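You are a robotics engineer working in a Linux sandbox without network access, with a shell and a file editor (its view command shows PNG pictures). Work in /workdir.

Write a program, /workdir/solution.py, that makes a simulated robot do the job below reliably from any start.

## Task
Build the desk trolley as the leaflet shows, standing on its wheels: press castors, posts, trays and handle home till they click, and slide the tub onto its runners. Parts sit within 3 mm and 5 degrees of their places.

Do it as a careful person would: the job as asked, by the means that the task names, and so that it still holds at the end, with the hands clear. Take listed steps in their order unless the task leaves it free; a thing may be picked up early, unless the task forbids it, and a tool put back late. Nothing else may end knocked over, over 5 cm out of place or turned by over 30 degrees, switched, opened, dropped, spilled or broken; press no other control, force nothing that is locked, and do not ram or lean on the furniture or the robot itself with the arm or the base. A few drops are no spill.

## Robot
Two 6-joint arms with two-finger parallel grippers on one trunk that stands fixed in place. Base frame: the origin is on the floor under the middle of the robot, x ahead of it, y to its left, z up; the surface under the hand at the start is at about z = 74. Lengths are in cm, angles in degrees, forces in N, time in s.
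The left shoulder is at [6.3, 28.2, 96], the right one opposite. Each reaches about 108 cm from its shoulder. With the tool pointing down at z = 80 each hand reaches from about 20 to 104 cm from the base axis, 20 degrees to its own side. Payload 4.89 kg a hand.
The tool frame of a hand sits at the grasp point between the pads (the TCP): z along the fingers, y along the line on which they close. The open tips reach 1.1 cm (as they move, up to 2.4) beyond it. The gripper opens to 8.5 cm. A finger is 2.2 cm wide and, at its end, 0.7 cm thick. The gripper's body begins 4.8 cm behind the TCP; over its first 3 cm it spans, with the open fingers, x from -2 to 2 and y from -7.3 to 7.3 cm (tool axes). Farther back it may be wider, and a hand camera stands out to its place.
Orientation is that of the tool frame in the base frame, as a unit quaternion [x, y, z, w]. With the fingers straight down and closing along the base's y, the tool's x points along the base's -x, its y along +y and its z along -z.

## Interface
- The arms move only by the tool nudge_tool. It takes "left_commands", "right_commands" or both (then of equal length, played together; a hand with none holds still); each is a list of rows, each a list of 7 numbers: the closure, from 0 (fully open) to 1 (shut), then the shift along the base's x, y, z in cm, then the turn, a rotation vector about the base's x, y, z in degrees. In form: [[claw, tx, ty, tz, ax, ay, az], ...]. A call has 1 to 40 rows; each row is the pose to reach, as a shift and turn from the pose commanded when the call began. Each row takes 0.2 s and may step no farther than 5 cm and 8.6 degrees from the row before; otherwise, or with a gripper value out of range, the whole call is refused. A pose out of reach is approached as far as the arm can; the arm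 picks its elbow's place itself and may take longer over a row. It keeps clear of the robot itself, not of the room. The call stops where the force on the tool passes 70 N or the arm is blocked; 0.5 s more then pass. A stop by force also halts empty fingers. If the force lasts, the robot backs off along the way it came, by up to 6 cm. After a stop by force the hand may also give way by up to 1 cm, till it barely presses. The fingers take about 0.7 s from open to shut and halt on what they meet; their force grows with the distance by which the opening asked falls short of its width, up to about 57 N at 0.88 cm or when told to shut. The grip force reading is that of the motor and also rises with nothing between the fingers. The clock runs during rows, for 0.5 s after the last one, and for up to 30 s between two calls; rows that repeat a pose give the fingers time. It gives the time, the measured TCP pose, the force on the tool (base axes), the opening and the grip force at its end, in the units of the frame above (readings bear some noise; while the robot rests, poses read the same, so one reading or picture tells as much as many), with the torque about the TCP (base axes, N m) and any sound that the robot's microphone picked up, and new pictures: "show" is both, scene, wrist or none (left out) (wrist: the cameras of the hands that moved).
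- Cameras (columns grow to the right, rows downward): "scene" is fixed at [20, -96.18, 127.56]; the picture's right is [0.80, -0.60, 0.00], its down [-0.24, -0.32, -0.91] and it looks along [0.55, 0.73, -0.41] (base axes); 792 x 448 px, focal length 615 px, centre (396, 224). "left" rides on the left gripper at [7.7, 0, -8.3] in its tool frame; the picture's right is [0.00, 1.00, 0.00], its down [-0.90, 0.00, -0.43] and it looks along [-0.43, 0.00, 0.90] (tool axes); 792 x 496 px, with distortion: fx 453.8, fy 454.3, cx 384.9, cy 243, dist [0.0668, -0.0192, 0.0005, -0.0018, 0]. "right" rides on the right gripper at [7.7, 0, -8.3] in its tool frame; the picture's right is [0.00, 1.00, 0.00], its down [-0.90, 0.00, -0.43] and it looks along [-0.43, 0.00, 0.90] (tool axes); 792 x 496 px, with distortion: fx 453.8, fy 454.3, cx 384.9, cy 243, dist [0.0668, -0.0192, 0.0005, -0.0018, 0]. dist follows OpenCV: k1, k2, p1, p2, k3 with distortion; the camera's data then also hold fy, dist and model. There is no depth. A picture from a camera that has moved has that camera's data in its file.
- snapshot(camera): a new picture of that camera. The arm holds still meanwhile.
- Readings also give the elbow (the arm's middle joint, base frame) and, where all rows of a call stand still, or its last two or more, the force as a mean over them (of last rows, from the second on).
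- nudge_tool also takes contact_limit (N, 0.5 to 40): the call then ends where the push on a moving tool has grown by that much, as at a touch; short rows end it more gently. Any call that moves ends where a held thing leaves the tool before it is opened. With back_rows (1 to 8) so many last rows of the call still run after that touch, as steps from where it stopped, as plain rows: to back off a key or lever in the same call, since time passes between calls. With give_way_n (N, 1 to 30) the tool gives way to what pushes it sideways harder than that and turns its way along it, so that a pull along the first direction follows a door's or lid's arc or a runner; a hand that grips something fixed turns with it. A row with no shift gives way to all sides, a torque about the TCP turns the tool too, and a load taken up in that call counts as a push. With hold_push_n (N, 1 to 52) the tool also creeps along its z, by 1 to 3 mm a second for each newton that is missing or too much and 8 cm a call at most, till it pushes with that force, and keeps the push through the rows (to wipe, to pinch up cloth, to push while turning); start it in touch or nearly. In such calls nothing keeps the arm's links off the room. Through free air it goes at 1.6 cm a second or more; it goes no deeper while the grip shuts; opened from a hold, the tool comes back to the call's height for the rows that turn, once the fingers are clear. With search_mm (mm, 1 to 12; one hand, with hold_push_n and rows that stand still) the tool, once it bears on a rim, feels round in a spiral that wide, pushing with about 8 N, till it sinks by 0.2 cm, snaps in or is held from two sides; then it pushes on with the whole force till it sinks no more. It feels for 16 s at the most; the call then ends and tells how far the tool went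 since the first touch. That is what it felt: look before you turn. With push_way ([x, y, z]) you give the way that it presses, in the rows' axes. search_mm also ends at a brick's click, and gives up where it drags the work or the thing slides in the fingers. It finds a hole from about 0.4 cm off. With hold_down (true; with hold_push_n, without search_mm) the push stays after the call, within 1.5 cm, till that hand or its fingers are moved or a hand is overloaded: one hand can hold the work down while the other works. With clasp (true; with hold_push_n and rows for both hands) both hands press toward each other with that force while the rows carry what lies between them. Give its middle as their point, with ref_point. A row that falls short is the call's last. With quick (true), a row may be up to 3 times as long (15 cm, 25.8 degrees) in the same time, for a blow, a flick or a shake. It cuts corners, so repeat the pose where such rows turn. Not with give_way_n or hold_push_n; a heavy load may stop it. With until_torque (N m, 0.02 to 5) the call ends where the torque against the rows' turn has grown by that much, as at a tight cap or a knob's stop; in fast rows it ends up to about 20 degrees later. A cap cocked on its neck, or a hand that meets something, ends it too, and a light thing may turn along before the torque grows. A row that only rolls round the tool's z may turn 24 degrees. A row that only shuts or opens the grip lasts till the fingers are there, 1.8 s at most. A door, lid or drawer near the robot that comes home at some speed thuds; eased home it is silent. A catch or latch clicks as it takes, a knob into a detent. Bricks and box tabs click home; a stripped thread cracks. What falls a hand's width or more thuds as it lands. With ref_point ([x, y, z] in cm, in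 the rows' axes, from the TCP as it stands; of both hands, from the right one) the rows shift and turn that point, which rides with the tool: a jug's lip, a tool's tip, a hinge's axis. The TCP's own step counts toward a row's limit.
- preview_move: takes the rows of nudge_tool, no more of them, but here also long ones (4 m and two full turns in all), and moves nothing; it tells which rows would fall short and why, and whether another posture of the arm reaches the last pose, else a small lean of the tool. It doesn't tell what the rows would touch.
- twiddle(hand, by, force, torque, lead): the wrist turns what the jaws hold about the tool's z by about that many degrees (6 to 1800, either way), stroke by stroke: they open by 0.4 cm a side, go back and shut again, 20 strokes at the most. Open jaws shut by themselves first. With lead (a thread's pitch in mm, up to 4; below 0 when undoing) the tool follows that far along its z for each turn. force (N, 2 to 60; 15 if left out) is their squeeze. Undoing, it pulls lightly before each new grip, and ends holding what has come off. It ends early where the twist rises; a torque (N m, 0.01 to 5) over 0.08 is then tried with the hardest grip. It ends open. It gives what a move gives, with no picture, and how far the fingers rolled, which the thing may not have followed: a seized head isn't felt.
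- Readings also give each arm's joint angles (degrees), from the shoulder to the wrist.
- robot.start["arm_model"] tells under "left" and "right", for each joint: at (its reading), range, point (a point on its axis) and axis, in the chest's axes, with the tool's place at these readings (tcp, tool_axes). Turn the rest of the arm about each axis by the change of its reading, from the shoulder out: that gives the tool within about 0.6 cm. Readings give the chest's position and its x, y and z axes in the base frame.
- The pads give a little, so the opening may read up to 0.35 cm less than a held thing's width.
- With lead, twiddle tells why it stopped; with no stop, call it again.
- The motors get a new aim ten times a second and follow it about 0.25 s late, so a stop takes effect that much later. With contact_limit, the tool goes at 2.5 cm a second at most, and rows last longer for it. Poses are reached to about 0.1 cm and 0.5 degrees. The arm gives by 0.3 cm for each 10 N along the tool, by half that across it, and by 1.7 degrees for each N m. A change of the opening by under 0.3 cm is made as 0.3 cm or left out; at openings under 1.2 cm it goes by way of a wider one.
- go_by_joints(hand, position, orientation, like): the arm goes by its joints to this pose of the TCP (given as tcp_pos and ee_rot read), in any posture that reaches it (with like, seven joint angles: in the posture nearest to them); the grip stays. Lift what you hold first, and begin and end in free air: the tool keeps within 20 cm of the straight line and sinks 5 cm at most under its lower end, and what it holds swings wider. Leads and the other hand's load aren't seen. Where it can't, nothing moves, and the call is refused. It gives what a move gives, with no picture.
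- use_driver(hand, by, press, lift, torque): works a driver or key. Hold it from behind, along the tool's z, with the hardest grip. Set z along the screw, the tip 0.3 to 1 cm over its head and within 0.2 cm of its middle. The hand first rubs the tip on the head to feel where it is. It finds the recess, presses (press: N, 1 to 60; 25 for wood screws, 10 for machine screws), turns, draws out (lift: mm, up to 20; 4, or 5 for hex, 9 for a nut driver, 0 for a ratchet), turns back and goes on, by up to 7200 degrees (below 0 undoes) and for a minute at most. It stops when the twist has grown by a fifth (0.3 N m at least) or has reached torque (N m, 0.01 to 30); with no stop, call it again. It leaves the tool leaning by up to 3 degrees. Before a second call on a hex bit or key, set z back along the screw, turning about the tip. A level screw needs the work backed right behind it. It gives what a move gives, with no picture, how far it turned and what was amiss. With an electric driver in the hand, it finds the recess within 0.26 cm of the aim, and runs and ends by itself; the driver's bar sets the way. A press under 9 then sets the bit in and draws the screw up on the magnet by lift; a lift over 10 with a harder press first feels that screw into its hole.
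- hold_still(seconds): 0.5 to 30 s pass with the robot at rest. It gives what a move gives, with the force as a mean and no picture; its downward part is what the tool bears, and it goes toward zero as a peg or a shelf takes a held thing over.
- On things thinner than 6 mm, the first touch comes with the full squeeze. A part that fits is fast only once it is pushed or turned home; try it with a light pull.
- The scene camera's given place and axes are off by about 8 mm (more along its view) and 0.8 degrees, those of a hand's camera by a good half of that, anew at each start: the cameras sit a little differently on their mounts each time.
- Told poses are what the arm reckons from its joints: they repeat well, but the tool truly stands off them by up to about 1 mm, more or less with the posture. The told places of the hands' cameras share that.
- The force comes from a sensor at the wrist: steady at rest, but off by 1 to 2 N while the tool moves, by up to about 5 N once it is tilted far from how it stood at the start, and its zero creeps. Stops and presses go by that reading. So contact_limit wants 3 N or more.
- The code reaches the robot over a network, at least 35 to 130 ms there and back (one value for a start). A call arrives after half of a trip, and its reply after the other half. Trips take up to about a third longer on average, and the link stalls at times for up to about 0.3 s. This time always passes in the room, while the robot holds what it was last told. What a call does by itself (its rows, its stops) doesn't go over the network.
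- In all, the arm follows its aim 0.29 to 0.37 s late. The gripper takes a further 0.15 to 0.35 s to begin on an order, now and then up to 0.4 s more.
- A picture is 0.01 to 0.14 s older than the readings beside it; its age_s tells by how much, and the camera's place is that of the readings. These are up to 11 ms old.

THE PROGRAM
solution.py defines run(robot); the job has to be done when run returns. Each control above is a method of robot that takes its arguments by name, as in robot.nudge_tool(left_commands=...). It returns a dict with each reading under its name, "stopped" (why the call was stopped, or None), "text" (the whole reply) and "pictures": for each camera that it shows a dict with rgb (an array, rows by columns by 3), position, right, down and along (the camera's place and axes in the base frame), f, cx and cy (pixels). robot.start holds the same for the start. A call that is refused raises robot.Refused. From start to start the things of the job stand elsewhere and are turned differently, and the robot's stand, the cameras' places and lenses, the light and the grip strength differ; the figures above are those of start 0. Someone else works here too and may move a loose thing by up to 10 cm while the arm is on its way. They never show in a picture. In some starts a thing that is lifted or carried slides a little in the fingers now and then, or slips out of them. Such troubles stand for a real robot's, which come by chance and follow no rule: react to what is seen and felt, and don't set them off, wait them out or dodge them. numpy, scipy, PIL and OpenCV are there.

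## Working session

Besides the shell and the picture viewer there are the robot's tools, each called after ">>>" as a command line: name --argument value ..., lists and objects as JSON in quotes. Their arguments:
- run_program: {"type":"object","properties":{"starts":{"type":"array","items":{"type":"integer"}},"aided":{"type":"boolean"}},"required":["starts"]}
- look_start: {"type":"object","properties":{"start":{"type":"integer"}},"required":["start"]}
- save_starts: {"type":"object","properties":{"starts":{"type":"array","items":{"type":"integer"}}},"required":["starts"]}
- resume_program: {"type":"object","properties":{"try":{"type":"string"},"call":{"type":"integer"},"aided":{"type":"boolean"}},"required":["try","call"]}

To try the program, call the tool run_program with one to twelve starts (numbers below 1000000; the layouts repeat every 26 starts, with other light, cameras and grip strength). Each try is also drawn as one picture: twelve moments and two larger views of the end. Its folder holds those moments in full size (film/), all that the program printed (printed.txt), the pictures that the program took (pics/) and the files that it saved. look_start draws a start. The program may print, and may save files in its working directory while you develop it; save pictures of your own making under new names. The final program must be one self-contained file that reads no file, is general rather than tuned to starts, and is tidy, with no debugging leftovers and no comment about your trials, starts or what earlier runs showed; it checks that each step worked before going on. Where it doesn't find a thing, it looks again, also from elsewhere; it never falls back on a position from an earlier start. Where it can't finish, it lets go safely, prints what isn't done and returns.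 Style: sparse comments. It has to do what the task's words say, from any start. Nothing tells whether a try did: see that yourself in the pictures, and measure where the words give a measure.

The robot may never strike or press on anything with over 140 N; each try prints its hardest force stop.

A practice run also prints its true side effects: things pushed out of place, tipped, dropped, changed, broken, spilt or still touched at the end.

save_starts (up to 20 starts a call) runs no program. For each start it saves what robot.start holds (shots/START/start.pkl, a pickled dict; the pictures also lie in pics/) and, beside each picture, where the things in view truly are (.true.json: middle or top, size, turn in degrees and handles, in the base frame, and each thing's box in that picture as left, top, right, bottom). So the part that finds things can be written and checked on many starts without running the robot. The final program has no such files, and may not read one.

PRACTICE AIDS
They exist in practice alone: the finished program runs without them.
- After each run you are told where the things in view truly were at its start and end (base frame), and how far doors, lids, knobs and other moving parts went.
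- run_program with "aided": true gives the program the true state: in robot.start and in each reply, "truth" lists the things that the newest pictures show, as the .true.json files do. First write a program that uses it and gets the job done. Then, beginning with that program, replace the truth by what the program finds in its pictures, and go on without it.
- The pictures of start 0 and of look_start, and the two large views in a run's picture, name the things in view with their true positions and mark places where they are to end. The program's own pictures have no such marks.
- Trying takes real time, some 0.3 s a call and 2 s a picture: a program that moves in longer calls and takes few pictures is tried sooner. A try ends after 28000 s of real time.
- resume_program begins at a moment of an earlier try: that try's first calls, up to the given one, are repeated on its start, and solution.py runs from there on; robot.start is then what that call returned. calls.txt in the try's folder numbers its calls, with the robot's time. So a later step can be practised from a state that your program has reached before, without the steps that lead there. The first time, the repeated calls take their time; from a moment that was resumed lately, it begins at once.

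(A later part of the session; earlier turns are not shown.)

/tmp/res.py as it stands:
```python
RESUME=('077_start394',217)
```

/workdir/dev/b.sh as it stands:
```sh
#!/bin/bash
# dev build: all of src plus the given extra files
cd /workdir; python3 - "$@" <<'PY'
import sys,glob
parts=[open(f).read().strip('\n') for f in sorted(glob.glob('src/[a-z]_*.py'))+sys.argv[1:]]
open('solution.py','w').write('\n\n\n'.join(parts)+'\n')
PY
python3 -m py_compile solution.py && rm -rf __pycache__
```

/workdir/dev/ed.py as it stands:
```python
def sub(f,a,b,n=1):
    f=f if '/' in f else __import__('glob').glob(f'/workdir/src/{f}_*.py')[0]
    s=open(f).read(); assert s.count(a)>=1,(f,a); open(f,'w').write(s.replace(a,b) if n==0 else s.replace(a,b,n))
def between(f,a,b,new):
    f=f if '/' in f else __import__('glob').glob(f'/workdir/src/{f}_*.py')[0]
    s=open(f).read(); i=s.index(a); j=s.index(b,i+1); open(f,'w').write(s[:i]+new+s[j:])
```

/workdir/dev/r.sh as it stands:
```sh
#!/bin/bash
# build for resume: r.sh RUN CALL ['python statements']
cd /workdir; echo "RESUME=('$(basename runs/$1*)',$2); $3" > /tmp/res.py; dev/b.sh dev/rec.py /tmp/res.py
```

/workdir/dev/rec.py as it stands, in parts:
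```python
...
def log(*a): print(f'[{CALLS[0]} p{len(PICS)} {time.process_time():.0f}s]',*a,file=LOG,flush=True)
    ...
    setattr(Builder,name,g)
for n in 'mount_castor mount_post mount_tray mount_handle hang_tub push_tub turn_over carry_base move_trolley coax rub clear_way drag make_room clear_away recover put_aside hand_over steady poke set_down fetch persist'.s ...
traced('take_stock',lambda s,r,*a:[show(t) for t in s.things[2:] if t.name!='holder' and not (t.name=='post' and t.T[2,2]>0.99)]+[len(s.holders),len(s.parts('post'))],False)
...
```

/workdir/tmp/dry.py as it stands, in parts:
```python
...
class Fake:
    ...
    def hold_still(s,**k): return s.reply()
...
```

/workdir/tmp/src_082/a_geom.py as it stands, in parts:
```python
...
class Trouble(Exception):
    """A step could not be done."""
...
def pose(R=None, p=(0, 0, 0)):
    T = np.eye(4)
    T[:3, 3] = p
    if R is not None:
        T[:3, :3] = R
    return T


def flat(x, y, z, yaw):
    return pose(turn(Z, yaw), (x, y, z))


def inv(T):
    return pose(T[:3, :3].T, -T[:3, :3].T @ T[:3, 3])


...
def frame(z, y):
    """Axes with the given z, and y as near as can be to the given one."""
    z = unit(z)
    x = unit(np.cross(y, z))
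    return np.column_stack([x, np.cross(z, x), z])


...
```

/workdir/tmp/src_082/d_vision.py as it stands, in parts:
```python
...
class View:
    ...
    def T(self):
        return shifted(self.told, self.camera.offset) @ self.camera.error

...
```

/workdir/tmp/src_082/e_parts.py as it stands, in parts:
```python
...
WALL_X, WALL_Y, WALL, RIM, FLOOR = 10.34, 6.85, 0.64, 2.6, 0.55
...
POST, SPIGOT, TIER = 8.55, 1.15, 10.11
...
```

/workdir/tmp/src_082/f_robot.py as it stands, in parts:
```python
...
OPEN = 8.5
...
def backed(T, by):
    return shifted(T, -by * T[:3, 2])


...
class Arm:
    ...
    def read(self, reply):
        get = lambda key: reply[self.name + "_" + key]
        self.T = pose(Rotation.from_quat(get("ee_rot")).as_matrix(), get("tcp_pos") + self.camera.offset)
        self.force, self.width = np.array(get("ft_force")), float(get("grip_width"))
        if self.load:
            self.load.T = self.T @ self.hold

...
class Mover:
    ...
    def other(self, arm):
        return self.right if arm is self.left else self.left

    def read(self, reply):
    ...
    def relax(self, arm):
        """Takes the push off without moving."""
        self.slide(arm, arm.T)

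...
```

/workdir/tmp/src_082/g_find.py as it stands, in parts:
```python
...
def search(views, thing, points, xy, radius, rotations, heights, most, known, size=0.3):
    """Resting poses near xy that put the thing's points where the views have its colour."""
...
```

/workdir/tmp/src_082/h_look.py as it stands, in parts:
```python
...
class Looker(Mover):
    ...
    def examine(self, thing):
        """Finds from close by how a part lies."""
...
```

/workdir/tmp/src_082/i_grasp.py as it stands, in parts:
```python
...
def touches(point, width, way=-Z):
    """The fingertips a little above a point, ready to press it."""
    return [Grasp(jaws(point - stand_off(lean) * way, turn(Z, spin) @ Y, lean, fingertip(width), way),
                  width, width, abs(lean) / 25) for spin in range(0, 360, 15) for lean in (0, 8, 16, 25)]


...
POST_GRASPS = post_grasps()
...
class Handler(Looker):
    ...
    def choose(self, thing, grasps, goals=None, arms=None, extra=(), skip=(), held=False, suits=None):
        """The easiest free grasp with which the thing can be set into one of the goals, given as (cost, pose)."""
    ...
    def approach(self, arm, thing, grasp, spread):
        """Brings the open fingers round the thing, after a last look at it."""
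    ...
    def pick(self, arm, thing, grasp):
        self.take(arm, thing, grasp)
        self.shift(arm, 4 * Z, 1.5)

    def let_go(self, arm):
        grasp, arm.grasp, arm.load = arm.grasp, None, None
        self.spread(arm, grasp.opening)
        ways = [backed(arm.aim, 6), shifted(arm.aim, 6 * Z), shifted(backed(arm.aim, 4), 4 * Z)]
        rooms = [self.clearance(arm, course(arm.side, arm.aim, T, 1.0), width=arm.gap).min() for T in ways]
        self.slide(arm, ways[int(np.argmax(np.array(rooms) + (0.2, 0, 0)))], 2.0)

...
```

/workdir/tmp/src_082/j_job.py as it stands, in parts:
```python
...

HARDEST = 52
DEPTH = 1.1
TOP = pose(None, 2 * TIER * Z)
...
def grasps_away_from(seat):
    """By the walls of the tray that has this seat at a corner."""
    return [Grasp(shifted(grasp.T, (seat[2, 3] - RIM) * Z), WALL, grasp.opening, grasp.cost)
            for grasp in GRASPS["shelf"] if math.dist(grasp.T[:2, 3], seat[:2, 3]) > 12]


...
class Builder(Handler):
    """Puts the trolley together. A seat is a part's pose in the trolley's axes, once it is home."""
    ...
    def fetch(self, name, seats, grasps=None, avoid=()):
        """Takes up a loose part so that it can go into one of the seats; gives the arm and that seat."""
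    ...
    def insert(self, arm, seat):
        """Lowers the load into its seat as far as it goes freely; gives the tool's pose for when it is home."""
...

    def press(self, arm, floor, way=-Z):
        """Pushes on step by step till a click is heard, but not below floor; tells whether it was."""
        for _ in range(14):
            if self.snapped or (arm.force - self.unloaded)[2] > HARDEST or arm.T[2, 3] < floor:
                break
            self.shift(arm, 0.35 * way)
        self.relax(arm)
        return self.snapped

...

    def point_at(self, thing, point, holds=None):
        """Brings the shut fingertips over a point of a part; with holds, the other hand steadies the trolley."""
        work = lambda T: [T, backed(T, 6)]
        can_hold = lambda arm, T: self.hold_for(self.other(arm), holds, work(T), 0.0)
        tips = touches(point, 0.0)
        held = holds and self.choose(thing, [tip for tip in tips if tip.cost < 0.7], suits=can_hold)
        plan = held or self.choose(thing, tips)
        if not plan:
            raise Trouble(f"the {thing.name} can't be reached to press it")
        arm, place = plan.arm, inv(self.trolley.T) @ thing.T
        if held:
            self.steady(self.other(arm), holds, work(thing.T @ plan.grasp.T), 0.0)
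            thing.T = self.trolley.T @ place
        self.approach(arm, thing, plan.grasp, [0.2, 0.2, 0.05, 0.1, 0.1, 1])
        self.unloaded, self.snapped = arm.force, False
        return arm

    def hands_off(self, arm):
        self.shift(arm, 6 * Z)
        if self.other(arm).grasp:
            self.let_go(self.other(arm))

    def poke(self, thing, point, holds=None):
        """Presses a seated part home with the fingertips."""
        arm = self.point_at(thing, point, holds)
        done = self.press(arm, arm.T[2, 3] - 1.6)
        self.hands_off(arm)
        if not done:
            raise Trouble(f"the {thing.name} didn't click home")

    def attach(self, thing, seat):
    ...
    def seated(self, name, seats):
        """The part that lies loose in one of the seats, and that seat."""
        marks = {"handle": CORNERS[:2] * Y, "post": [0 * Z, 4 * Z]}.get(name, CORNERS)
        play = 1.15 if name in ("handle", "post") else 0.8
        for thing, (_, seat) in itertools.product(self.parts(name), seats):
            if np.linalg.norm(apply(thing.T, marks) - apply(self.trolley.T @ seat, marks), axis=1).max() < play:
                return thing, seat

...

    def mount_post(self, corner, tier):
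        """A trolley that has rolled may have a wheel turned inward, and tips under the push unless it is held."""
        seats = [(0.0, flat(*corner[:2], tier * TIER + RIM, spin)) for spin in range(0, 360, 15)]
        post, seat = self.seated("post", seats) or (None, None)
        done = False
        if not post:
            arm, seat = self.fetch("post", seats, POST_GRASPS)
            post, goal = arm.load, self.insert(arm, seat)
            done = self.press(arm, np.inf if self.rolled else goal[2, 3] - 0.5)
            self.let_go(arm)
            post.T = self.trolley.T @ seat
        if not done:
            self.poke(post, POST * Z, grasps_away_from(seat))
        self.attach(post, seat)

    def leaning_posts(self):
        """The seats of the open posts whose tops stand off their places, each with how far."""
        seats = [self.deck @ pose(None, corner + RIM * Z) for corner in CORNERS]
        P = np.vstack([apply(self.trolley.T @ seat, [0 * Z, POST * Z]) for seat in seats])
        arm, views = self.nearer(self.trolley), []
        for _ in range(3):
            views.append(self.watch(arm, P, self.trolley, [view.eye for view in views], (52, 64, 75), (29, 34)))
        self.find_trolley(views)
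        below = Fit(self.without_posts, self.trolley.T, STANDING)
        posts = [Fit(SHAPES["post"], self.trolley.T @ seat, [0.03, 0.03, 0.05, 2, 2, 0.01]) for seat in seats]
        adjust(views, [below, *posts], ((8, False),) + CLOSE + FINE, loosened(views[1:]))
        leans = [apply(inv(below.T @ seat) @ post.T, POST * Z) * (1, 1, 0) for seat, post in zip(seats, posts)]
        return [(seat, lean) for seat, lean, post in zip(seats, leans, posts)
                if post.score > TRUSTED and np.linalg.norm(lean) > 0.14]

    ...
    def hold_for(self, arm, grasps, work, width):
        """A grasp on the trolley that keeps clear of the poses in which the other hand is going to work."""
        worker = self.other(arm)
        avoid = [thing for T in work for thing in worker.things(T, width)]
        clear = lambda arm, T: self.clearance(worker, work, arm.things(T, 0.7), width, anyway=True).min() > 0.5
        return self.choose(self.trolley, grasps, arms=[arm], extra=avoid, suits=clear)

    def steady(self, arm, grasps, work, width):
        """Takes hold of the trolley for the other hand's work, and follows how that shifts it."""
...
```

```bash
cd /workdir; sed -n '39,236p' runs/082_start429/log.txt | cut -c1-230 | sed -n '1,140p'
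```

```text
[222 p49 46s] == step 5 wall 469
[222 p49 46s] turn_over
[222 p49 46s] clear_way
[222 p49 46s] carry_base  
[222 p49 46s] drag 
[222 p49 46s] rub base(86.71 -16.50 76.67 y90.1 t179.8)  
[230 p50 46s]    approach -> right base(86.77 -16.43 76.62 y90.0 t179.8) G(w6.0 o6.0 c0.00) tool (86.77 -16.47 79.14 y90.1 t179.7) pics [49] scores [0.92]
[233 p50 46s]    bear_on -> (86.80 -16.44 78.46 y90.1 t179.8) [-1.   0.2  7.6]
[242 p51 46s]    locate_trolley -> base(68.35 -16.51 76.63 y90.1 t180.0) pics [50] scores [0.96]
[242 p51 46s] clear_way
[242 p51 47s] carry_base  
[250 p52 47s]    approach -> left base(68.39 -16.45 76.63 y90.1 t179.9) G(w2.5 o4.6 c0.00) tool (61.79 -16.45 75.30 y-90.0 t90.1) pics [51] scores [0.85]
[252 p52 47s]    close -> 2.53
[266 p55 49s]    find_in_hand -> (75.61 -16.53 89.05 y-89.9 t0.5) was base(75.61 -16.53 89.05 y-89.9 t0.5) pics [54, 52, 53] scores [0.23]
[266 p55 49s] set_down left (75.60 -16.51 79.08 y-90.0 t0.0)
[268 p55 49s]    relax (68.99 -16.54 80.04 y89.8 t90.7) [-2.4  1.7 -3.4] True
[275 p56 49s]    locate_trolley -> base(75.86 -16.42 79.15 y-91.6 t0.1) pics [55] scores [0.84]
[275 p56 49s] move_trolley
[275 p56 49s] carry_base  
[283 p57 50s]    approach -> right base(75.88 -16.56 79.20 y-91.5 t0.6) G(w0.6 o3.0 c0.29) tool (82.39 -16.57 82.73 y-91.4 t175.1) pics [56] scores [0.8]
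[285 p57 50s]    close -> 0.65
[286 p57 50s] set_down right (83.60 -16.42 79.08 y-90.0 t0.0)
[288 p57 50s]    STOP row 12 (right hand): touch; the [90.13, -16.26, 82.73] [-0.7, -0.4, -0.9]
[288 p57 50s]    relax (90.15 -16.20 82.72 y-89.7 t175.0) [-0.9  0.4 -1.4] True
[294 p58 50s]    locate_trolley -> base(83.69 -16.25 79.07 y-89.8 t0.2) pics [57] scores [0.83]
[294 p58 50s] == step 6 wall 582
[294 p58 50s] mount_post [9.2 5.7 0. ] 0
[302 p59 51s]    approach -> right post(77.26 8.21 75.80 y0.0 t0.1) G(w2.0 o3.6 c0.17) tool (77.24 8.23 83.18 y120.0 t160.3) pics [58] scores [0.8]
[304 p59 51s]    close -> 1.99
[313 p61 51s]    measure -> post(89.44 -25.37 85.16 y151.9 t0.4) base(83.68 -16.23 79.13 y-89.8 t0.1) hold [ 2.48 -0.01  6.86]  pics [59, 60] scores [0.71, 0.83]
[317 p61 51s]    dip [ 0.08 -0.    0.83] [-0.2 -0.2  9.8]
[317 p61 51s]    insert -> [ 0.08 -0.    0.83] [-0.2 -0.2  9.8] tool (89.49 -25.40 89.85 y-90.9 t159.9)
[327 p61 51s]    relax (89.54 -25.62 88.90 y-91.1 t159.6) [-2.  -3.2 54.9] False
[330 p61 51s] poke post(89.40 -25.41 81.73 y150.2 t0.1) [0.   0.   8.55] 
[330 p61 51s] steady left   0.0
[337 p62 52s]    approach -> left base(82.73 -16.79 79.09 y-83.5 t0.3) G(w0.6 o3.0 c0.16) tool (76.15 -17.19 82.49 y96.5 t169.9) pics [61] scores [0.83]
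[340 p63 52s]    close -> 0.65
[341 p64 52s]    steady -> base(82.77 -16.76 79.09 y-83.5 t0.3) pics [63] scores [0.6]
[348 p65 52s]    approach -> right post(89.48 -25.67 81.69 y156.1 t0.2) G(w0.0 o0.0 c0.00) tool (89.49 -25.66 93.28 y-23.9 t179.8) pics [64] scores [0.71]
[354 p65 52s]    heard: snap
[354 p65 52s]    relax (89.50 -25.61 92.60 y-23.9 t179.2) [-1.   1.4 24.6] True
[358 p65 52s] == step 7 wall 667
[358 p65 52s] mount_post [ 9.2 -5.7  0. ] 0
[367 p66 53s]    approach -> right post(72.02 9.41 75.81 y-0.2 t0.1) G(w2.0 o3.6 c0.17) tool (72.04 9.35 83.20 y119.8 t159.9) pics [65] scores [0.81]
[369 p66 53s]    close -> 1.99
[377 p68 54s]    measure -> post(78.17 -26.60 85.02 y-84.8 t0.4) base(82.77 -16.77 79.19 y-83.3 t0.1) hold [2.66 0.04 6.85]  pics [66, 67] scores [0.7, 0.65]
[381 p68 54s]    dip [ 0.03 -0.02  0.34] [-0.3  0.3  0.4]
[381 p68 54s]    insert -> [ 0.03 -0.02  0.34] [-0.3  0.3  0.4] tool (78.05 -26.62 89.49 y38.3 t159.8)
[386 p68 54s]    heard: snap
[386 p68 54s]    relax (78.26 -26.60 89.05 y38.3 t160.6) [-1.2 -1.  27.3] True
[389 p68 54s] == step 8 wall 708
[389 p68 54s] mount_post [-9.2  5.7  0. ] 0
[398 p69 54s]    approach -> right post(78.39 12.98 75.88 y1.5 t0.1) G(w2.0 o3.6 c0.17) tool (78.32 12.94 83.21 y-73.9 t159.7) pics [68] scores [0.82]
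[400 p69 54s]    close -> 1.99
[408 p71 55s]    measure -> post(87.40 -6.84 85.11 y-67.6 t0.3) base(83.04 -16.71 79.20 y-83.6 t0.3) hold [2.35 0.02 6.88]  pics [69, 70] scores [0.77, 0.78]
[411 p71 55s]    dip [0.05 0.01 0.83] [0.3 0.  8.5]
[411 p71 55s]    insert -> [0.05 0.01 0.83] [0.3 0.  8.5] tool (87.63 -6.99 89.89 y-144.6 t159.9)
[421 p71 55s]    relax (87.81 -6.92 89.34 y-144.5 t158.5) [ 0.5  0.4 53.9] False
[424 p71 55s] poke post(87.68 -6.93 81.78 y-68.6 t0.3) [0.   0.   8.55] 
[424 p71 55s] steady left   0.0
[431 p72 56s]    approach -> left base(83.42 -16.51 79.13 y-84.2 t0.2) G(w0.6 o3.0 c0.78) tool (76.33 -11.15 82.79 y95.9 t154.7) pics [71] scores [0.69]
[434 p73 56s]    close -> 0.65
[435 p74 56s]    steady -> base(83.14 -16.73 79.21 y-83.5 t0.3) pics [73] scores [0.5]
[440 p75 56s]    approach -> right post(88.15 -6.57 81.81 y-67.9 t0.4) G(w0.0 o0.0 c0.32) tool (88.08 -6.86 93.50 y-97.5 t172.2) pics [74] scores [0.69]
[446 p75 56s]    heard: snap
[446 p75 56s]    relax (88.11 -6.93 92.64 y-97.4 t172.2) [-1.1 -2.  18.9] True
[450 p75 56s] == step 9 wall 802
[450 p75 56s] mount_post [-9.2 -5.7  0. ] 0
[458 p76 57s]    approach -> right post(73.09 14.28 75.77 y-2.1 t0.0) G(w2.0 o3.6 c0.17) tool (73.09 14.28 83.09 y-47.2 t159.8) pics [75] scores [0.79]
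[460 p76 57s]    close -> 1.96
[468 p78 58s]    measure -> post(76.43 -8.19 85.08 y-8.5 t0.3) base(83.59 -16.37 79.12 y-83.8 t0.2) hold [2.36 0.01 6.89]  pics [76, 77] scores [0.7, 0.8]
[475 p80 58s]    measure -> post(76.92 -7.80 83.82 y-8.9 t1.0) base(83.54 -16.36 79.12 y-83.9 t0.2) hold [2.38 0.02 6.87]  pics [78, 79] scores [0.72, 0.77]
[479 p80 58s]    dip [-0.03 -0.04  0.33] [ 0.1  0.1 -0.1]
[479 p80 58s]    insert -> [-0.03 -0.04  0.33] [ 0.1  0.1 -0.1] tool (76.85 -7.82 89.31 y-53.6 t161.3)
[483 p80 58s]    heard: snap
[483 p80 58s]    relax (77.02 -7.87 88.95 y-53.3 t161.2) [-0.4  0.2 20.9] True
[486 p80 58s] == step 10 wall 850
[486 p80 58s] mount_tray shelf 1
[494 p83 60s]    leaning_posts -> [0.24 0.06 0.04] [-0.01 -0.02  0.04] [-0.02 -0.01  0.03] [ 0.21 -0.18  0.03] 2 base(83.44 -16.45 79.13 y-85.0 t0.0) pics [80, 81, 82] scores [0.8, 0.79, 0.77, 0.72, 0.79]
[494 p83 60s] steady left   0.0
[502 p84 60s]    approach -> left base(83.44 -16.50 79.13 y-84.9 t0.1) G(w0.6 o3.0 c0.49) tool (76.63 -14.15 82.97 y95.2 t170.4) pics [83] scores [0.74]
[505 p85 60s]    close -> 0.65
[506 p86 60s]    steady -> base(83.43 -16.46 79.13 y-85.1 t0.0) pics [85] scores [0.75]
[513 p87 60s]    approach -> right base(83.47 -16.51 79.12 y-85.0 t0.1) G(w0.0 o0.0 c0.00) tool (90.07 -25.44 93.34 y95.1 t179.6) pics [86] scores [0.76]
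[516 p87 60s]    bear_on -> (90.05 -25.45 92.63 y95.1 t179.7) [-0.2 -0.1  7. ]
[521 p87 60s]    bear_on -> (90.07 -25.18 92.55 y95.1 t179.4) [-1.3 -0.3 22. ]
[521 p87 60s]    relax (90.07 -25.18 92.55 y95.1 t179.4) [-1.3 -0.3 22. ] False
[525 p87 66s] steady right   0.0
[536 p88 67s]    approach -> right base(83.47 -16.46 79.14 y-84.9 t0.1) G(w0.6 o3.0 c0.29) tool (76.98 -16.89 82.58 y-84.7 t175.1) pics [87] scores [0.75]
[539 p89 67s]    close -> 0.65
[540 p90 67s]    steady -> base(83.46 -16.46 79.12 y-84.9 t0.1) pics [89] scores [0.68]
[548 p91 67s]    approach -> left base(83.50 -16.48 79.20 y-84.6 t0.1) G(w0.0 o0.0 c0.64) tool (87.50 -6.74 93.57 y155.1 t164.0) pics [90] scores [0.69]
[551 p91 67s]    bear_on -> (87.50 -6.72 92.85 y155.1 t163.8) [0.5 0.  7.9]
[556 p91 67s]    bear_on -> (87.63 -6.52 92.77 y155.1 t163.3) [-1.3  0.7 20.6]
[556 p91 67s]    relax (87.63 -6.52 92.77 y155.1 t163.3) [-1.3  0.7 20.6] False
[568 p94 68s]    leaning_posts -> [0.01 0.07 0.01] [0.03 0.01 0.02] [-0.02 -0.01  0.02] [-0.05 -0.05  0.  ] 0 base(83.47 -16.41 79.14 y-84.6 t0.1) pics [91, 92, 93] scores [0.76, 0.78, 0.79, 0.78, 0.8]
[576 p95 69s]    approach -> left shelf(93.17 19.56 74.05 y93.0 t0.3) G(w0.6 o3.0 c0.74) tool (86.64 17.59 77.75 y-86.9 t160.3) pics [94] scores [0.8]
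[578 p95 69s]    close -> 0.65
[579 p95 69s] DROP shelf(93.18 19.55 76.66 y93.0 t0.3)
[581 p95 69s] !! fetch the shelf slipped out of the fingers pics [94] scores [0.8]
[581 p95 69s] recover
[614 p107 73s]    take_stock -> base(83.50 -16.43 79.12 y-84.7 t0.1) top(94.45 -55.29 75.09 y88.2 t0.0) tub(73.92 -53.37 73.99 y88.9 t0.0) handle(82.30 0.43 76.04 y-88.8 t0.3) shelf(92.68 19.74 74.02 y91.7 t0.0) 3 4
[614 p107 74s]      TRUE posts 8 [('base', [83.4, -16.5, 80.4], 95.0, 0), ('tub', [73.9, -53.4, 75.8], -91.0, 0), ('castor', [90.0, -25.1, 78.2], -32.0, 180), ('castor', [88.3, -6.8, 78.2], 45.0, 180), ('shelf', [92.6, 19.7, 75.3]
[614 p107 74s] mount_tray shelf 1
[622 p110 75s]    leaning_posts -> [-0.03  0.06  0.04] [-0.03  0.03  0.02] [-0.04  0.01  0.03] [-0.08 -0.06  0.01] 0 base(83.47 -16.40 79.15 y-84.6 t0.1) pics [107, 108, 109] scores [0.75, 0.73, 0.74, 0.76, 0.8]
[629 p113 78s]    examine -> shelf(92.65 19.71 74.07 y91.6 t0.1) pics [110, 111, 112] scores [0.84]
[637 p114 78s]    approach -> left shelf(92.61 19.72 74.05 y91.6 t0.3) G(w0.6 o3.0 c0.74) tool (86.10 17.96 77.84 y-88.1 t160.3) pics [113] scores [0.82]
[639 p114 78s]    close -> 0.65
[652 p117 81s]    measure -> shelf(83.41 -16.34 92.55 y95.6 t0.2) base(83.44 -16.45 79.13 y-84.8 t0.1) hold [-2.78 -6.48  3.07]  pics [114, 115, 116] scores [0.69, 0.75]
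[656 p117 81s]    dip [0.01 0.05 0.57] [0.4 0.7 0.1]
[657 p117 81s]    insert -> [0.01 0.01 0.18] [ 0.6 -0.2  1.5] tool (77.14 -18.64 93.21 y-84.7 t160.1)
[657 p117 81s]    relax (77.14 -18.64 93.21 y-84.7 t160.1) [ 0.6 -0.2  1.5] False
[667 p119 82s]    lay_in -> (-0.00 0.02 0.16 y0.5 t0.3) pics [117, 118] scores [0.63, 0.8]
[667 p119 82s] poke shelf(83.68 -16.49 89.43 y95.6 t0.3) [0.   0.   0.55]
[674 p120 82s]    approach -> right shelf(83.66 -16.43 89.36 y95.3 t0.2) G(w0.0 o0.0 c0.00) tool (83.66 -16.45 92.95 y-84.8 t179.9) pics [119] scores [0.88]
[684 p120 82s]    heard: snap
[684 p120 82s]    relax (83.92 -16.38 91.94 y-84.8 t178.9) [-0.1  0.  42.2] True
[686 p120 82s] == step 11 wall 1151
[686 p120 82s] mount_post [9.2 5.7 0. ] 1
[695 p121 82s]    approach -> right post(79.47 18.03 75.78 y-4.2 t0.1) G(w2.0 o3.6 c0.17) tool (79.41 18.10 83.15 y-94.2 t160.3) pics [120] scores [0.79]
[697 p121 82s]    close -> 1.96
[706 p123 83s]    measure -> post(90.22 -25.10 95.16 y-159.9 t0.4) base(83.91 -16.36 79.27 y-84.7 t0.1) hold [2.56 0.   6.87]  pics [121, 122] scores [0.73, 0.74]
[711 p123 83s]    dip [0.04 0.03 0.68] [-0.3  0.1  7.7]
[711 p123 83s]    insert -> [0.04 0.03 0.68] [-0.3  0.1  7.7] tool (90.48 -25.00 99.99 y110.2 t159.4)
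[722 p123 83s]    relax (90.03 -25.13 97.31 y111.7 t159.4) [ 0.3 -0.2 30. ] False
[725 p123 83s] poke post(90.45 -24.99 91.97 y-159.7 t0.1) [0.   0.   8.55] 
[725 p123 83s] steady left   0.0
[730 p124 83s] !! approach the base is not where it was pics [123] scores [0.17]
[730 p124 83s] recover
[758 p136 88s]    take_stock -> base(82.16 -17.21 79.11 y-72.1 t0.0) top(94.43 -55.29 75.11 y88.3 t0.0) tub(73.93 -53.35 74.02 y88.9 t0.0) handle(82.30 0.46 76.04 y-88.7 t0.3) 3 4
[758 p136 88s]      TRUE posts 8 [('base', [82.1, -17.3, 80.4], 108.0, 0), ('tub', [73.9, -53.4, 75.8], -91.0, 0), ('castor', [90.4, -24.3, 78.2], -19.0, 180), ('castor', [84.7, -6.8, 78.2], 58.0, 180), ('shelf', [82.1, -17.3, 90.
[758 p136 88s] mount_post [9.2 5.7 0. ] 1
[758 p136 88s] poke post(90.09 -24.21 91.98 y-160.0 t0.1) [0.   0.   8.55] 
[758 p136 88s] steady left   0.0
[765 p137 89s]    approach -> left base(82.19 -17.24 79.13 y-72.0 t0.2) G(w0.6 o3.0 c0.33) tool (75.05 -16.53 92.67 y107.5 t170.0) pics [136] scores [0.79]
[768 p138 89s]    close -> 0.65
[769 p139 89s]    steady -> base(82.20 -17.21 79.10 y-72.2 t0.0) pics [138] scores [0.35]
[776 p140 89s]    approach -> right post(89.90 -24.54 91.99 y-159.8 t0.2) G(w0.0 o0.0 c0.32) tool (89.57 -24.59 103.75 y-174.8 t172.1) pics [139] scores [0.63]
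[788 p140 89s]    relax (89.39 -24.57 102.99 y-174.7 t171.3) [-6.  -0.3 55.8] False
[792 p140 89s] !! poke the post didn't click home pics [139] scores [0.63]
```

```bash
cd /workdir/tmp; cat > st9.py <<'E'
import glob,re,sys,collections
import numpy as np
rows=[]
for f in sorted(glob.glob('../runs/0[7-9]*/log.txt')):
    L=open(f).read().split('\n'); step=0
    for i,l in enumerate(L):
        m=re.search(r'== step (\d+)',l)
        if m: step=int(m[1])
        if step in (6,7,8,9,11,12,13,14) and 'insert ->' in l:
            v=[float(x) for x in re.findall(r'-?\d+\.?\d*',l.split('insert ->')[1].split('tool')[0])]
            tz=float(l.split('tool (')[1].split()[2])
            for j in range(i+1,min(i+5,len(L))):
                if 'relax' in L[j]:
                    F=[float(x) for x in re.findall(r'-?\d+\.?\d*',L[j].split(')')[1])]
                    z=float(L[j].split('relax (')[1].split()[2])
                    n=int(L[j][1:].split()[0])-int(l[1:].split()[0])
                    ok=L[j].strip().endswith('True')
                    after=''
                    if not ok:
                        for k in range(j+1,min(j+14,len(L))):
                            if '!!' in L[k]: after='FAIL '+L[k].split('!!')[1][:50]; break
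                            if 'relax' in L[k]: after='poke '+L[k].split(')')[1]; break
                    rows.append((f.split('/')[2],step,v[2],v[5],F[2],z-(tz-v[2]),n,ok,after)); break
print(len(rows))
a=[r for r in rows if r[6]>0]
for lo,hi in ((0,.4),(.4,.5),(.5,.6),(.6,.7),(.7,.8),(.8,.95)):
    b=[r for r in a if lo<=r[2]<hi]
    F=[r[4] for r in b if r[7]]
    print(lo,hi,len(b),'ok',sum(r[7] for r in b),np.percentile(F,[5,50,90,99]).round(0) if F else '')
print('held (no in-hand press)',len(rows)-len(a), collections.Counter(r[8][:4] for r in rows if r[6]==0))
for r in a:
    if not r[7]: print(*[round(x,2) if isinstance(x,float) else x for x in r])
E
python3 st9.py | cut -c1-150 | head -90
```

```text
635
0 0.4 309 ok 309 [14. 22. 28. 31.]
0.4 0.5 2 ok 2 [13. 14. 15. 15.]
0.5 0.6 49 ok 49 [10. 13. 16. 20.]
0.6 0.7 145 ok 144 [11. 14. 20. 22.]
0.7 0.8 56 ok 56 [16. 20. 24. 26.]
0.8 0.95 62 ok 60 [18. 22. 25. 30.]
held (no in-hand press) 12 Counter({'poke': 12})
082_start429 6 0.83 9.8 54.9 -0.12 10 False poke  [-1.   1.4 24.6] True
082_start429 8 0.83 8.5 53.9 0.28 10 False poke  [-1.1 -2.  18.9] True
082_start429 11 0.68 7.7 30.0 -2.0 11 False FAIL  approach the base is not where it was pics [123] 
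```

```bash
cd /workdir; sed -n '2,38p' runs/082_start429/log.txt | cut -c1-200; grep -h 'TRUE posts' runs/082_start429/log.txt | head -2 | cut -c1-900; cd tmp; python3 pv.py 082_start429 60 70 122 123 -c 2 -raw | tail -3
```

```text
[53 p25 28s] == step 1 wall 196
[53 p25 28s] mount_castor [-9.2  5.7  0. ]
[60 p28 31s]    examine -> castor(68.92 -23.21 75.03 y-107.4 t52.1) pics [27, 25, 26] scores [0.65]
[68 p29 31s]    approach -> right castor(68.93 -23.26 74.87 y-105.6 t52.4) G(w2.7 o4.2 c-0.00) tool (68.26 -25.69 76.87 y74.3 t175.4) pics [28] scores [0.73]
[70 p29 31s]    close -> 2.68
[70 p29 31s] ROLLED False
[78 p31 32s]    measure -> castor(92.12 -25.58 81.25 y-46.1 t0.8) base(86.56 -16.49 76.59 y90.0 t180.0) hold [1.87 0.02 2.96] swing -25.8 pics [29, 30] scores [0.69, 0.81]
[87 p31 32s]    insert -> [ 0.03 -0.01  0.17] [ 0.1 -0.5  0.3] tool (92.64 -26.00 81.55 y136.8 t155.6)
[95 p31 32s]    heard: snap
[95 p31 32s]    relax (92.70 -26.01 81.39 y136.7 t154.3) [-8.3 -3.5 42.9] True
[98 p31 32s] == step 2 wall 274
[98 p31 32s] mount_castor [-9.2 -5.7  0. ]
[108 p34 35s]    examine -> castor(87.79 -31.25 75.05 y74.7 t51.9) pics [31, 33, 32] scores [0.67]
[112 p35 35s]    approach -> right castor(87.79 -31.30 75.14 y74.0 t51.6) G(w2.7 o4.2 c-0.00) tool (88.56 -29.25 77.17 y-107.5 t171.6) pics [34] scores [0.72]
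[114 p35 35s]    close -> 2.72
[122 p37 37s]    measure -> castor(80.94 -25.67 81.11 y-134.7 t1.9) base(86.76 -16.55 76.74 y90.2 t179.8) hold [ 1.91 -0.01  3.14] swing -29.7 pics [35, 36] scores [0.7, 0.68]
[133 p37 37s]    insert -> [0.04 0.   0.16] [-0.2  0.1  0.2] tool (80.79 -25.99 81.89 y44.4 t154.9)
[137 p37 37s]    heard: snap
[137 p37 37s]    relax (80.90 -25.99 81.59 y44.6 t154.9) [-1.8 -1.2 22.5] True
[140 p37 37s] == step 3 wall 347
[140 p37 37s] mount_castor [9.2 5.7 0. ]
[148 p40 40s]    examine -> castor(83.47 -32.44 75.02 y-125.3 t52.1) pics [37, 38, 39] scores [0.68]
[155 p41 40s]    approach -> right castor(83.43 -32.53 74.93 y-124.6 t51.9) G(w2.7 o4.2 c0.60) tool (82.25 -34.22 77.99 y54.7 t172.0) pics [40] scores [0.81]
[157 p41 40s]    close -> 2.68
[166 p43 41s]    measure -> castor(92.36 -7.46 81.45 y45.8 t1.1) base(86.74 -16.54 76.58 y90.3 t179.8) hold [ 1.85 -0.03  3.89] swing -24.0 pics [41, 42] scores [0.71, 0.76]
[175 p43 41s]    insert -> [-0.    0.01  0.17] [0.  0.2 1.3] tool (92.45 -7.29 82.37 y-136.3 t154.7)
[178 p43 42s]    heard: snap
[178 p43 42s]    relax (92.48 -7.21 82.28 y-136.1 t154.3) [-2.4  0.6 15.6] True
[181 p43 42s] == step 4 wall 407
[181 p43 42s] mount_castor [ 9.2 -5.7  0. ]
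[187 p46 44s]    examine -> castor(71.80 -63.11 75.03 y-172.2 t51.3) pics [44, 43, 45] scores [0.68]
[194 p47 44s]    approach -> right castor(71.75 -63.12 74.93 y-173.7 t51.2) G(w2.7 o3.4 c0.32) tool (69.30 -63.35 76.96 y6.4 t176.5) pics [46] scores [0.76]
[196 p47 44s]    close -> 2.68
[206 p49 45s]    measure -> castor(81.00 -7.36 81.22 y134.9 t0.0) base(86.71 -16.50 76.67 y90.1 t179.8) hold [1.78 0.04 2.94] swing -24.3 pics [47, 48] scores [0.68, 0.77]
[215 p49 45s]    insert -> [0.05 0.03 0.18] [0.2 0.5 1.8] tool (80.78 -6.95 81.55 y-45.1 t155.7)
[219 p49 46s]    heard: snap
[219 p49 46s]    relax (80.79 -6.96 81.44 y-45.0 t155.5) [-4.6  1.2 26.1] True
[614 p107 74s]      TRUE posts 8 [('base', [83.4, -16.5, 80.4], 95.0, 0), ('tub', [73.9, -53.4, 75.8], -91.0, 0), ('castor', [90.0, -25.1, 78.2], -32.0, 180), ('castor', [88.3, -6.8, 78.2], 45.0, 180), ('shelf', [92.6, 19.7, 75.3], 92.0, 0), ('top', [94.4, -55.3, 75.8], 88.0, 0), ('handle', [82.3, -0.9, 78.3], -89.0, 2), ('castor', [78.6, -26.2, 78.2], -135.0, 180), ('castor', [76.9, -7.8, 78.2], 137.0, 180)]
[758 p136 88s]      TRUE posts 8 [('base', [82.1, -17.3, 80.4], 108.0, 0), ('tub', [73.9, -53.4, 75.8], -91.0, 0), ('castor', [90.4, -24.3, 78.2], -19.0, 180), ('castor', [84.7, -6.8, 78.2], 58.0, 180), ('shelf', [82.1, -17.3, 90.5], 108.0, 0), ('top', [94.4, -55.3, 75.8], 88.0, 0), ('handle', [82.3, -0.9, 78.3], -89.0, 2), ('castor', [79.5, -27.8, 78.2], -122.0, 180), ('castor', [73.9, -10.2, 78.2], 149.0, 180)]
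```

View /workdir/tmp/a.png

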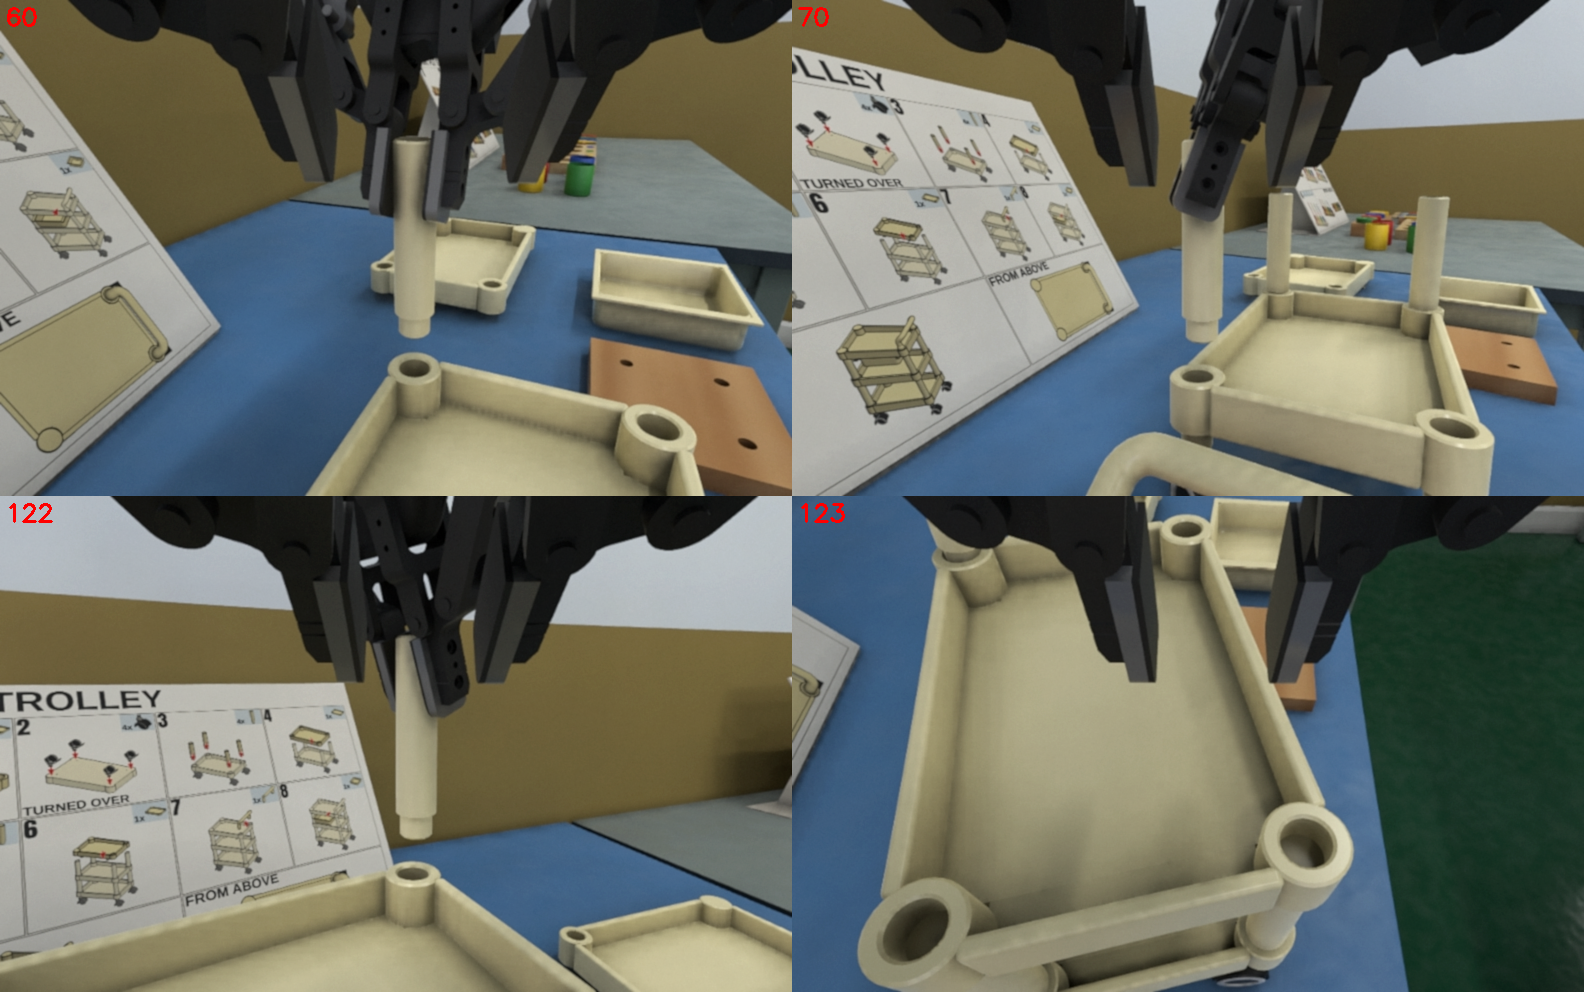

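```bash
cd /workdir; grep -h "didn't click\|doesn't go\|doesn't lie" runs/07[2-9]*/log.txt runs/08*/log.txt | sed 's/.*!! //; s/ pics.*//' | sort | uniq -c; grep -n 'def frame' -A6 src/a_geom.py
PYTHONPATH=dev python3 - <<'E'
from ed import *
sub('j','''HARDEST = 52
''','''HARDEST, UNHELD = 52, 33
''')
sub('j','''    def press(self, arm, floor, way=-Z):''','''    def press(self, arm, floor, way=-Z, most=HARDEST):''')
sub('j','''(arm.force - self.unloaded)[2] > HARDEST or''','''(arm.force - self.unloaded)[2] > most or''')
between('j','    def point_at(self, thing, point, holds=None):','    def hands_off(self, arm):','''    def brace(self, thing, grasps, holds):
        """Steadies the trolley with one hand; gives the plan for the other hand's grasp on a seated part."""
        work, width = lambda T: [T, backed(T, 6)], grasps[0].opening
        can_hold = lambda arm, T: self.hold_for(self.other(arm), holds, work(T), width)
        plan = self.choose(thing, [grasp for grasp in grasps if grasp.cost < 0.7], suits=can_hold)
        if plan:
            place = inv(self.trolley.T) @ thing.T
            self.steady(self.other(plan.arm), holds, work(thing.T @ plan.grasp.T), width)
            thing.T = self.trolley.T @ place
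        return plan

    def point_at(self, thing, point, holds=None):
        """Brings the shut fingertips over a point of a part; with holds, the other hand steadies the trolley."""
        tips = touches(point, 0.0)
        plan = holds and self.brace(thing, tips, holds) or self.choose(thing, tips)
        if not plan:
            raise Trouble(f"the {thing.name} can't be reached to press it")
        self.approach(plan.arm, thing, plan.grasp, [0.2, 0.2, 0.05, 0.1, 0.1, 1])
        self.unloaded, self.snapped = plan.arm.force, False
        return plan.arm

''')
between('j','    def mount_post(self, corner, tier):','    def leaning_posts(self):','''    def draw_out(self, post, seat):
        """Pulls a wedged post out of its socket; gives the arm that has it."""
        self.examine(post)
        post.T = pose(frame(post.T[:3, 2], (self.trolley.T @ seat)[:3, 1]), post.T[:3, 3])
        plan = self.brace(post, POST_GRASPS, grasps_away_from(seat))
        if plan:
            self.pick(plan.arm, post, plan.grasp)
            self.let_go(self.other(plan.arm))
            return plan.arm

    def mount_post(self, corner, tier):
        """Unless it is held, the trolley tips under a hard push, or under any if a wheel has turned inward."""
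        seats = [(0.0, flat(*corner[:2], tier * TIER + RIM, spin)) for spin in range(0, 360, 15)]
        post, seat = self.seated("post", seats) or (None, None)
        arm, seat = (self.whim and self.draw_out(post, seat), seat) if post else self.fetch("post", seats, POST_GRASPS)
        done = False
        if arm:
            post, goal = arm.load, self.insert(arm, seat)
            done = not self.rolled and self.press(arm, goal[2, 3] - 0.5, most=UNHELD)
            self.relax(arm)
            self.let_go(arm)
            post.T = self.trolley.T @ seat
        if not done:
            self.poke(post, POST * Z, grasps_away_from(seat))
        self.attach(post, seat)

''')
E
cat dev/ed.py; awk 'length>120' src/*.py
```

```text
      4 insert the castor doesn't go into its place
      1 insert the handle doesn't go into its place
      6 insert the top doesn't go into its place
      1 lay_in the top doesn't lie in its seat
      4 poke the post didn't click home
      3 poke the top didn't click home
81:def frame(z, y):
82-    """Axes with the given z, and y as near as can be to the given one."""
83-    z = unit(z)
84-    x = unit(np.cross(y, z))
85-    return np.column_stack([x, np.cross(z, x), z])
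86-
87-
def sub(f,a,b,n=1):
    f=f if '/' in f else __import__('glob').glob(f'/workdir/src/{f}_*.py')[0]
    s=open(f).read(); assert s.count(a)>=1,(f,a); open(f,'w').write(s.replace(a,b) if n==0 else s.replace(a,b,n))
def between(f,a,b,new):
    f=f if '/' in f else __import__('glob').glob(f'/workdir/src/{f}_*.py')[0]
    s=open(f).read(); i=s.index(a); j=s.index(b,i+1); open(f,'w').write(s[:i]+new+s[j:])
```

```bash
cd /workdir; PYTHONPATH=dev python3 - <<'E'
from ed import *
sub('j','''            done = not self.rolled and self.press(arm, goal[2, 3] - 0.5, most=UNHELD)
            self.relax(arm)
''','''            done = self.press(arm, np.inf if self.rolled else goal[2, 3] - 0.5, most=UNHELD)
''')
E
grep -n "top didn't click\|top doesn't" runs/07[2-9]*/log.txt runs/08*/log.txt | cut -c1-150; sed -i "s/hand_over steady poke/hand_over steady draw_out poke/" dev/rec.py; dev/r.sh 082_start429 686 "MAXSTEP=11; VERBOSE=0"
```

```text
runs/072_start364/log.txt:187:[665 p116 114s] !! lay_in the top doesn't lie in its seat pics [114, 115] scores [0.62, 0.67]
runs/072_start364/log.txt:194:[721 p129 118s] !! poke the top didn't click home pics [128] scores [0.79]
runs/072_start364/log.txt:201:[769 p142 122s] !! poke the top didn't click home pics [141] scores [0.83]
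runs/072_start364/log.txt:208:[819 p155 125s] !! poke the top didn't click home pics [154] scores [0.77]
runs/072_start367/log.txt:260:[987 p178 130s] !! insert the top doesn't go into its place pics [175, 176, 177] scores [0.69, 0.63]
runs/072_start367/log.txt:303:[1123 p206 145s] !! insert the top doesn't go into its place pics [203, 204, 205] scores [0.7, 0.68]
runs/072_start367/log.txt:346:[1251 p234 159s] !! insert the top doesn't go into its place pics [231, 232, 233] scores [0.7, 0.71]
runs/072_start367/log.txt:388:[1381 p262 176s] !! insert the top doesn't go into its place pics [259, 260, 261] scores [0.66, 0.67]
runs/072_start367/log.txt:436:[1548 p303 196s] !! insert the top doesn't go into its place pics [300, 301, 302] scores [0.68, 0.68]
runs/072_start367/log.txt:480:[1686 p331 209s] !! insert the top doesn't go into its place pics [328, 329, 330] scores [0.74, 0.68]
```

>>> resume_program --try "082_start429" --call 686 --aided true

```text
start 429: the program ran to its end; ended at 1386 s after 106 calls; force stops 0; side effects: none; picture: runs/083_start429/film.png
truly, at the start (base frame, cm): desk trolley base middle [86.5, -16.5, 75.3], turned -90.0 degrees; small hanging tub middle [73.9, -53.4, 75.8], turned -91.0 degrees; small castor middle [83.6, -32.2, 74.7], turned -125.0 degrees; small castor middle [69.0, -22.9, 74.7], turned -106.0 degrees; small castor middle [72.1, -63.1, 74.7], turned -174.0 degrees; small castor middle [87.7, -31.6, 74.7], turned 74.0 degrees; short post middle [75.3, 24.0, 79.5], turned -103.0 degrees; short post middle [74.2, 19.2, 79.5], turned -103.0 degrees; short post middle [73.1, 14.3, 79.5], turned -103.0 degrees; short post middle [72.0, 9.4, 79.5], turned -103.0 degrees; desk trolley shelf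 middle [93.2, 19.5, 75.3], turned 93.0 degrees; desk trolley top middle [94.4, -55.3, 75.8], turned 88.0 degrees; small push handle middle [82.3, -0.9, 78.3], turned -89.0 degrees; short post middle [80.5, 22.8, 79.5], turned -103.0 degrees; short post middle [79.4, 18.0, 79.5], turned -103.0 degrees; short post middle [78.3, 13.1, 79.5], turned -103.0 degrees
truly, at the end (base frame, cm): desk trolley base middle [84.2, -16.2, 80.4], turned 94.0 degrees; small hanging tub middle [73.9, -53.4, 75.8], turned -91.0 degrees; short post middle [75.3, 24.0, 79.5], turned -103.0 degrees; short post middle [77.9, -7.4, 85.4], turned -110.0 degrees; short post middle [79.1, -25.8, 85.4], turned 173.0 degrees; desk trolley shelf middle [84.2, -16.2, 90.5], turned 94.0 degrees; desk trolley top middle [94.4, -55.3, 75.8], turned 88.0 degrees; small push handle middle [82.3, -0.9, 78.3], turned -89.0 degrees; short post middle [80.5, 22.8, 79.5], turned -103.0 degrees; short post middle [90.5, -25.0, 95.5], turned 101.0 degrees; short post middle [89.3, -6.6, 85.4], turned -176.0 degrees; small castor hood middle [78.6, -7.6, 76.2], turned to 150.2 degrees (shut 0.0, open 360.0); small castor wheel middle [78.8, -7.6, 75.5], turned to -83.4 degrees (shut 0.0, open 360.0); small castor hood middle [88.6, -6.7, 76.2], turned to -141.8 degrees (shut 0.0, open 360.0); small castor wheel middle [88.4, -6.7, 75.5], turned to 95.2 degrees (shut 0.0, open 360.0); small castor hood middle [79.5, -26.4, 76.2], turned to -76.7 degrees (shut 0.0, open 360.0)
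truly, parts that move: small castor hood turns from 0 (shut) to 360 (open) degrees: -212.4 at the start, -222.1 to 150.2 on the way, 150.2 at the end; small castor hood turns from 0 (shut) to 360 (open) degrees: 150.2 at the start, 150.2 to 150.2 on the way, 150.2 at the end; small castor wheel turns from 0 (shut) to 360 (open) degrees: -83.4 at the start, -83.4 to -83.4 on the way, -83.4 at the end; small castor hood turns from 0 (shut) to 360 (open) degrees: -141.8 at the start, -141.8 to -141.8 on the way, -141.8 at the end; small castor wheel turns from 0 (shut) to 360 (open) degrees: 95.2 at the start, 95.2 to 95.2 on the way, 95.2 at the end; small castor hood turns from 0 (shut) to 360 (open) degrees: -76.7 at the start, -76.7 to -76.7 on the way, -76.7 at the end
there is no room for the fingers at the post
```

```bash
cd /workdir; cut -c1-220 runs/083_start429/log.txt; grep -h 'castor hood middle' runs/080_start40*/printed.txt | head -2; ls runs/080_start400
```

```text
[686 p0 1s] == step 11 wall 936
[686 p0 1s] mount_post [9.2 5.7 0. ] 1
[695 p1 2s]    approach -> right post(79.46 18.04 75.77 y-4.2 t0.1) G(w2.0 o3.6 c0.17) tool (79.45 18.10 83.17 y-94.1 t160.2) pics [0] scores [0.8]
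[697 p1 2s]    close -> 1.96
[706 p3 3s]    measure -> post(90.18 -25.10 95.22 y-160.6 t0.9) base(84.01 -16.46 79.11 y-84.8 t0.1) hold [ 2.51 -0.01  6.9 ]  pics [1, 2] scores [0.78, 0.79]
[709 p3 3s]    dip [ 0.   -0.01  0.84] [ 0.1 -0.1  8.5]
[709 p3 3s]    insert -> [ 0.   -0.01  0.84] [ 0.1 -0.1  8.5] tool (90.50 -25.12 99.99 y110.6 t159.6)
[716 p3 3s]    relax (90.36 -25.04 99.24 y110.8 t160.1) [ 0.2  0.9 38.6] False
[719 p3 3s] poke post(90.53 -25.12 91.81 y-159.8 t0.1) [0.   0.   8.55] 
[719 p3 3s] steady left   0.0
[726 p4 3s]    approach -> left base(84.06 -16.24 79.16 y-86.1 t0.2) G(w0.6 o3.0 c0.33) tool (77.29 -13.87 92.70 y94.2 t170.0) pics [3] scores [0.78]
[729 p5 3s]    close -> 0.65
[730 p6 3s]    steady -> base(84.03 -16.46 79.10 y-84.8 t0.0) pics [5] scores [0.71]
[734 p7 3s] !! approach there is no room for the fingers at the post pics [6] scores [0.78]
[734 p7 3s] recover
[764 p19 7s]    take_stock -> base(84.11 -16.15 79.11 y-85.8 t0.1) top(94.46 -55.30 75.08 y88.2 t0.1) tub(73.91 -53.32 74.01 y88.9 t0.0) handle(82.27 0.44 76.03 y-88.8 t0.3) 3 4
[764 p19 7s] mount_post [9.2 5.7 0. ] 1
[764 p19 7s] poke post(90.50 -24.89 91.87 y-158.7 t0.1) [0.   0.   8.55] 
[764 p19 7s] steady left   0.0
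[771 p20 7s]    approach -> left base(84.13 -16.18 79.10 y-85.8 t0.1) G(w0.6 o3.0 c0.33) tool (77.43 -13.77 92.69 y94.4 t170.2) pics [19] scores [0.77]
[774 p21 7s]    close -> 0.65
[775 p22 7s]    steady -> base(84.15 -16.16 79.10 y-86.0 t0.1) pics [21] scores [0.43]
[782 p23 7s]    approach -> right post(90.80 -24.89 91.90 y-158.2 t0.1) G(w0.0 o0.0 c0.32) tool (90.54 -24.76 103.63 y157.0 t171.9) pics [22] scores [0.83]
[788 p23 7s]    heard: snap
[788 p23 7s]    relax (90.51 -24.74 102.77 y156.9 t171.6) [-0.9  0.1 19.4] True
[792 p23 7s] == step 12 wall 1113
[792 p23 7s] end
calls.txt
film
film.png
log.txt
pics
pics.bin
pics.pkl
printed.txt
solution.py
states.pkl
```

```bash
cd /workdir; cat > /tmp/w.py <<'E'
_cal3=Builder.calibrate
def calibrate(self):
    _cal3(self); r=self.robot.hold_still(seconds=0.5); self.read(r)
    for a in self.arms: a.aim=a.T; a.claw=float(np.clip(1-a.width/OPEN,0,1))+0.001
Builder.calibrate=calibrate
_mp=Builder.mount_post; N=[0]
def mount_post(self,*a):
    N[0]+=1
    if N[0]==1: raise Trouble('go')
    if N[0]==2: self.whim=1
    return _mp(self,*a)
Builder.mount_post=mount_post
E
echo "RESUME=('082_start429',686); MAXSTEP=12" > /tmp/res.py; dev/b.sh dev/rec.py /tmp/res.py /tmp/w.py; sed -n '788,795p' runs/082_start429/calls.txt | cut -c1-150
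```

```text
788 1378.8 s nudge_tool
789 1380.1 s nudge_tool
790 1381.5 s nudge_tool
791 1383.6 s nudge_tool
792 1385.1 s nudge_tool
793 1389.3 s nudge_tool
794 1391.6 s nudge_tool
795 1393.7 s nudge_tool
```

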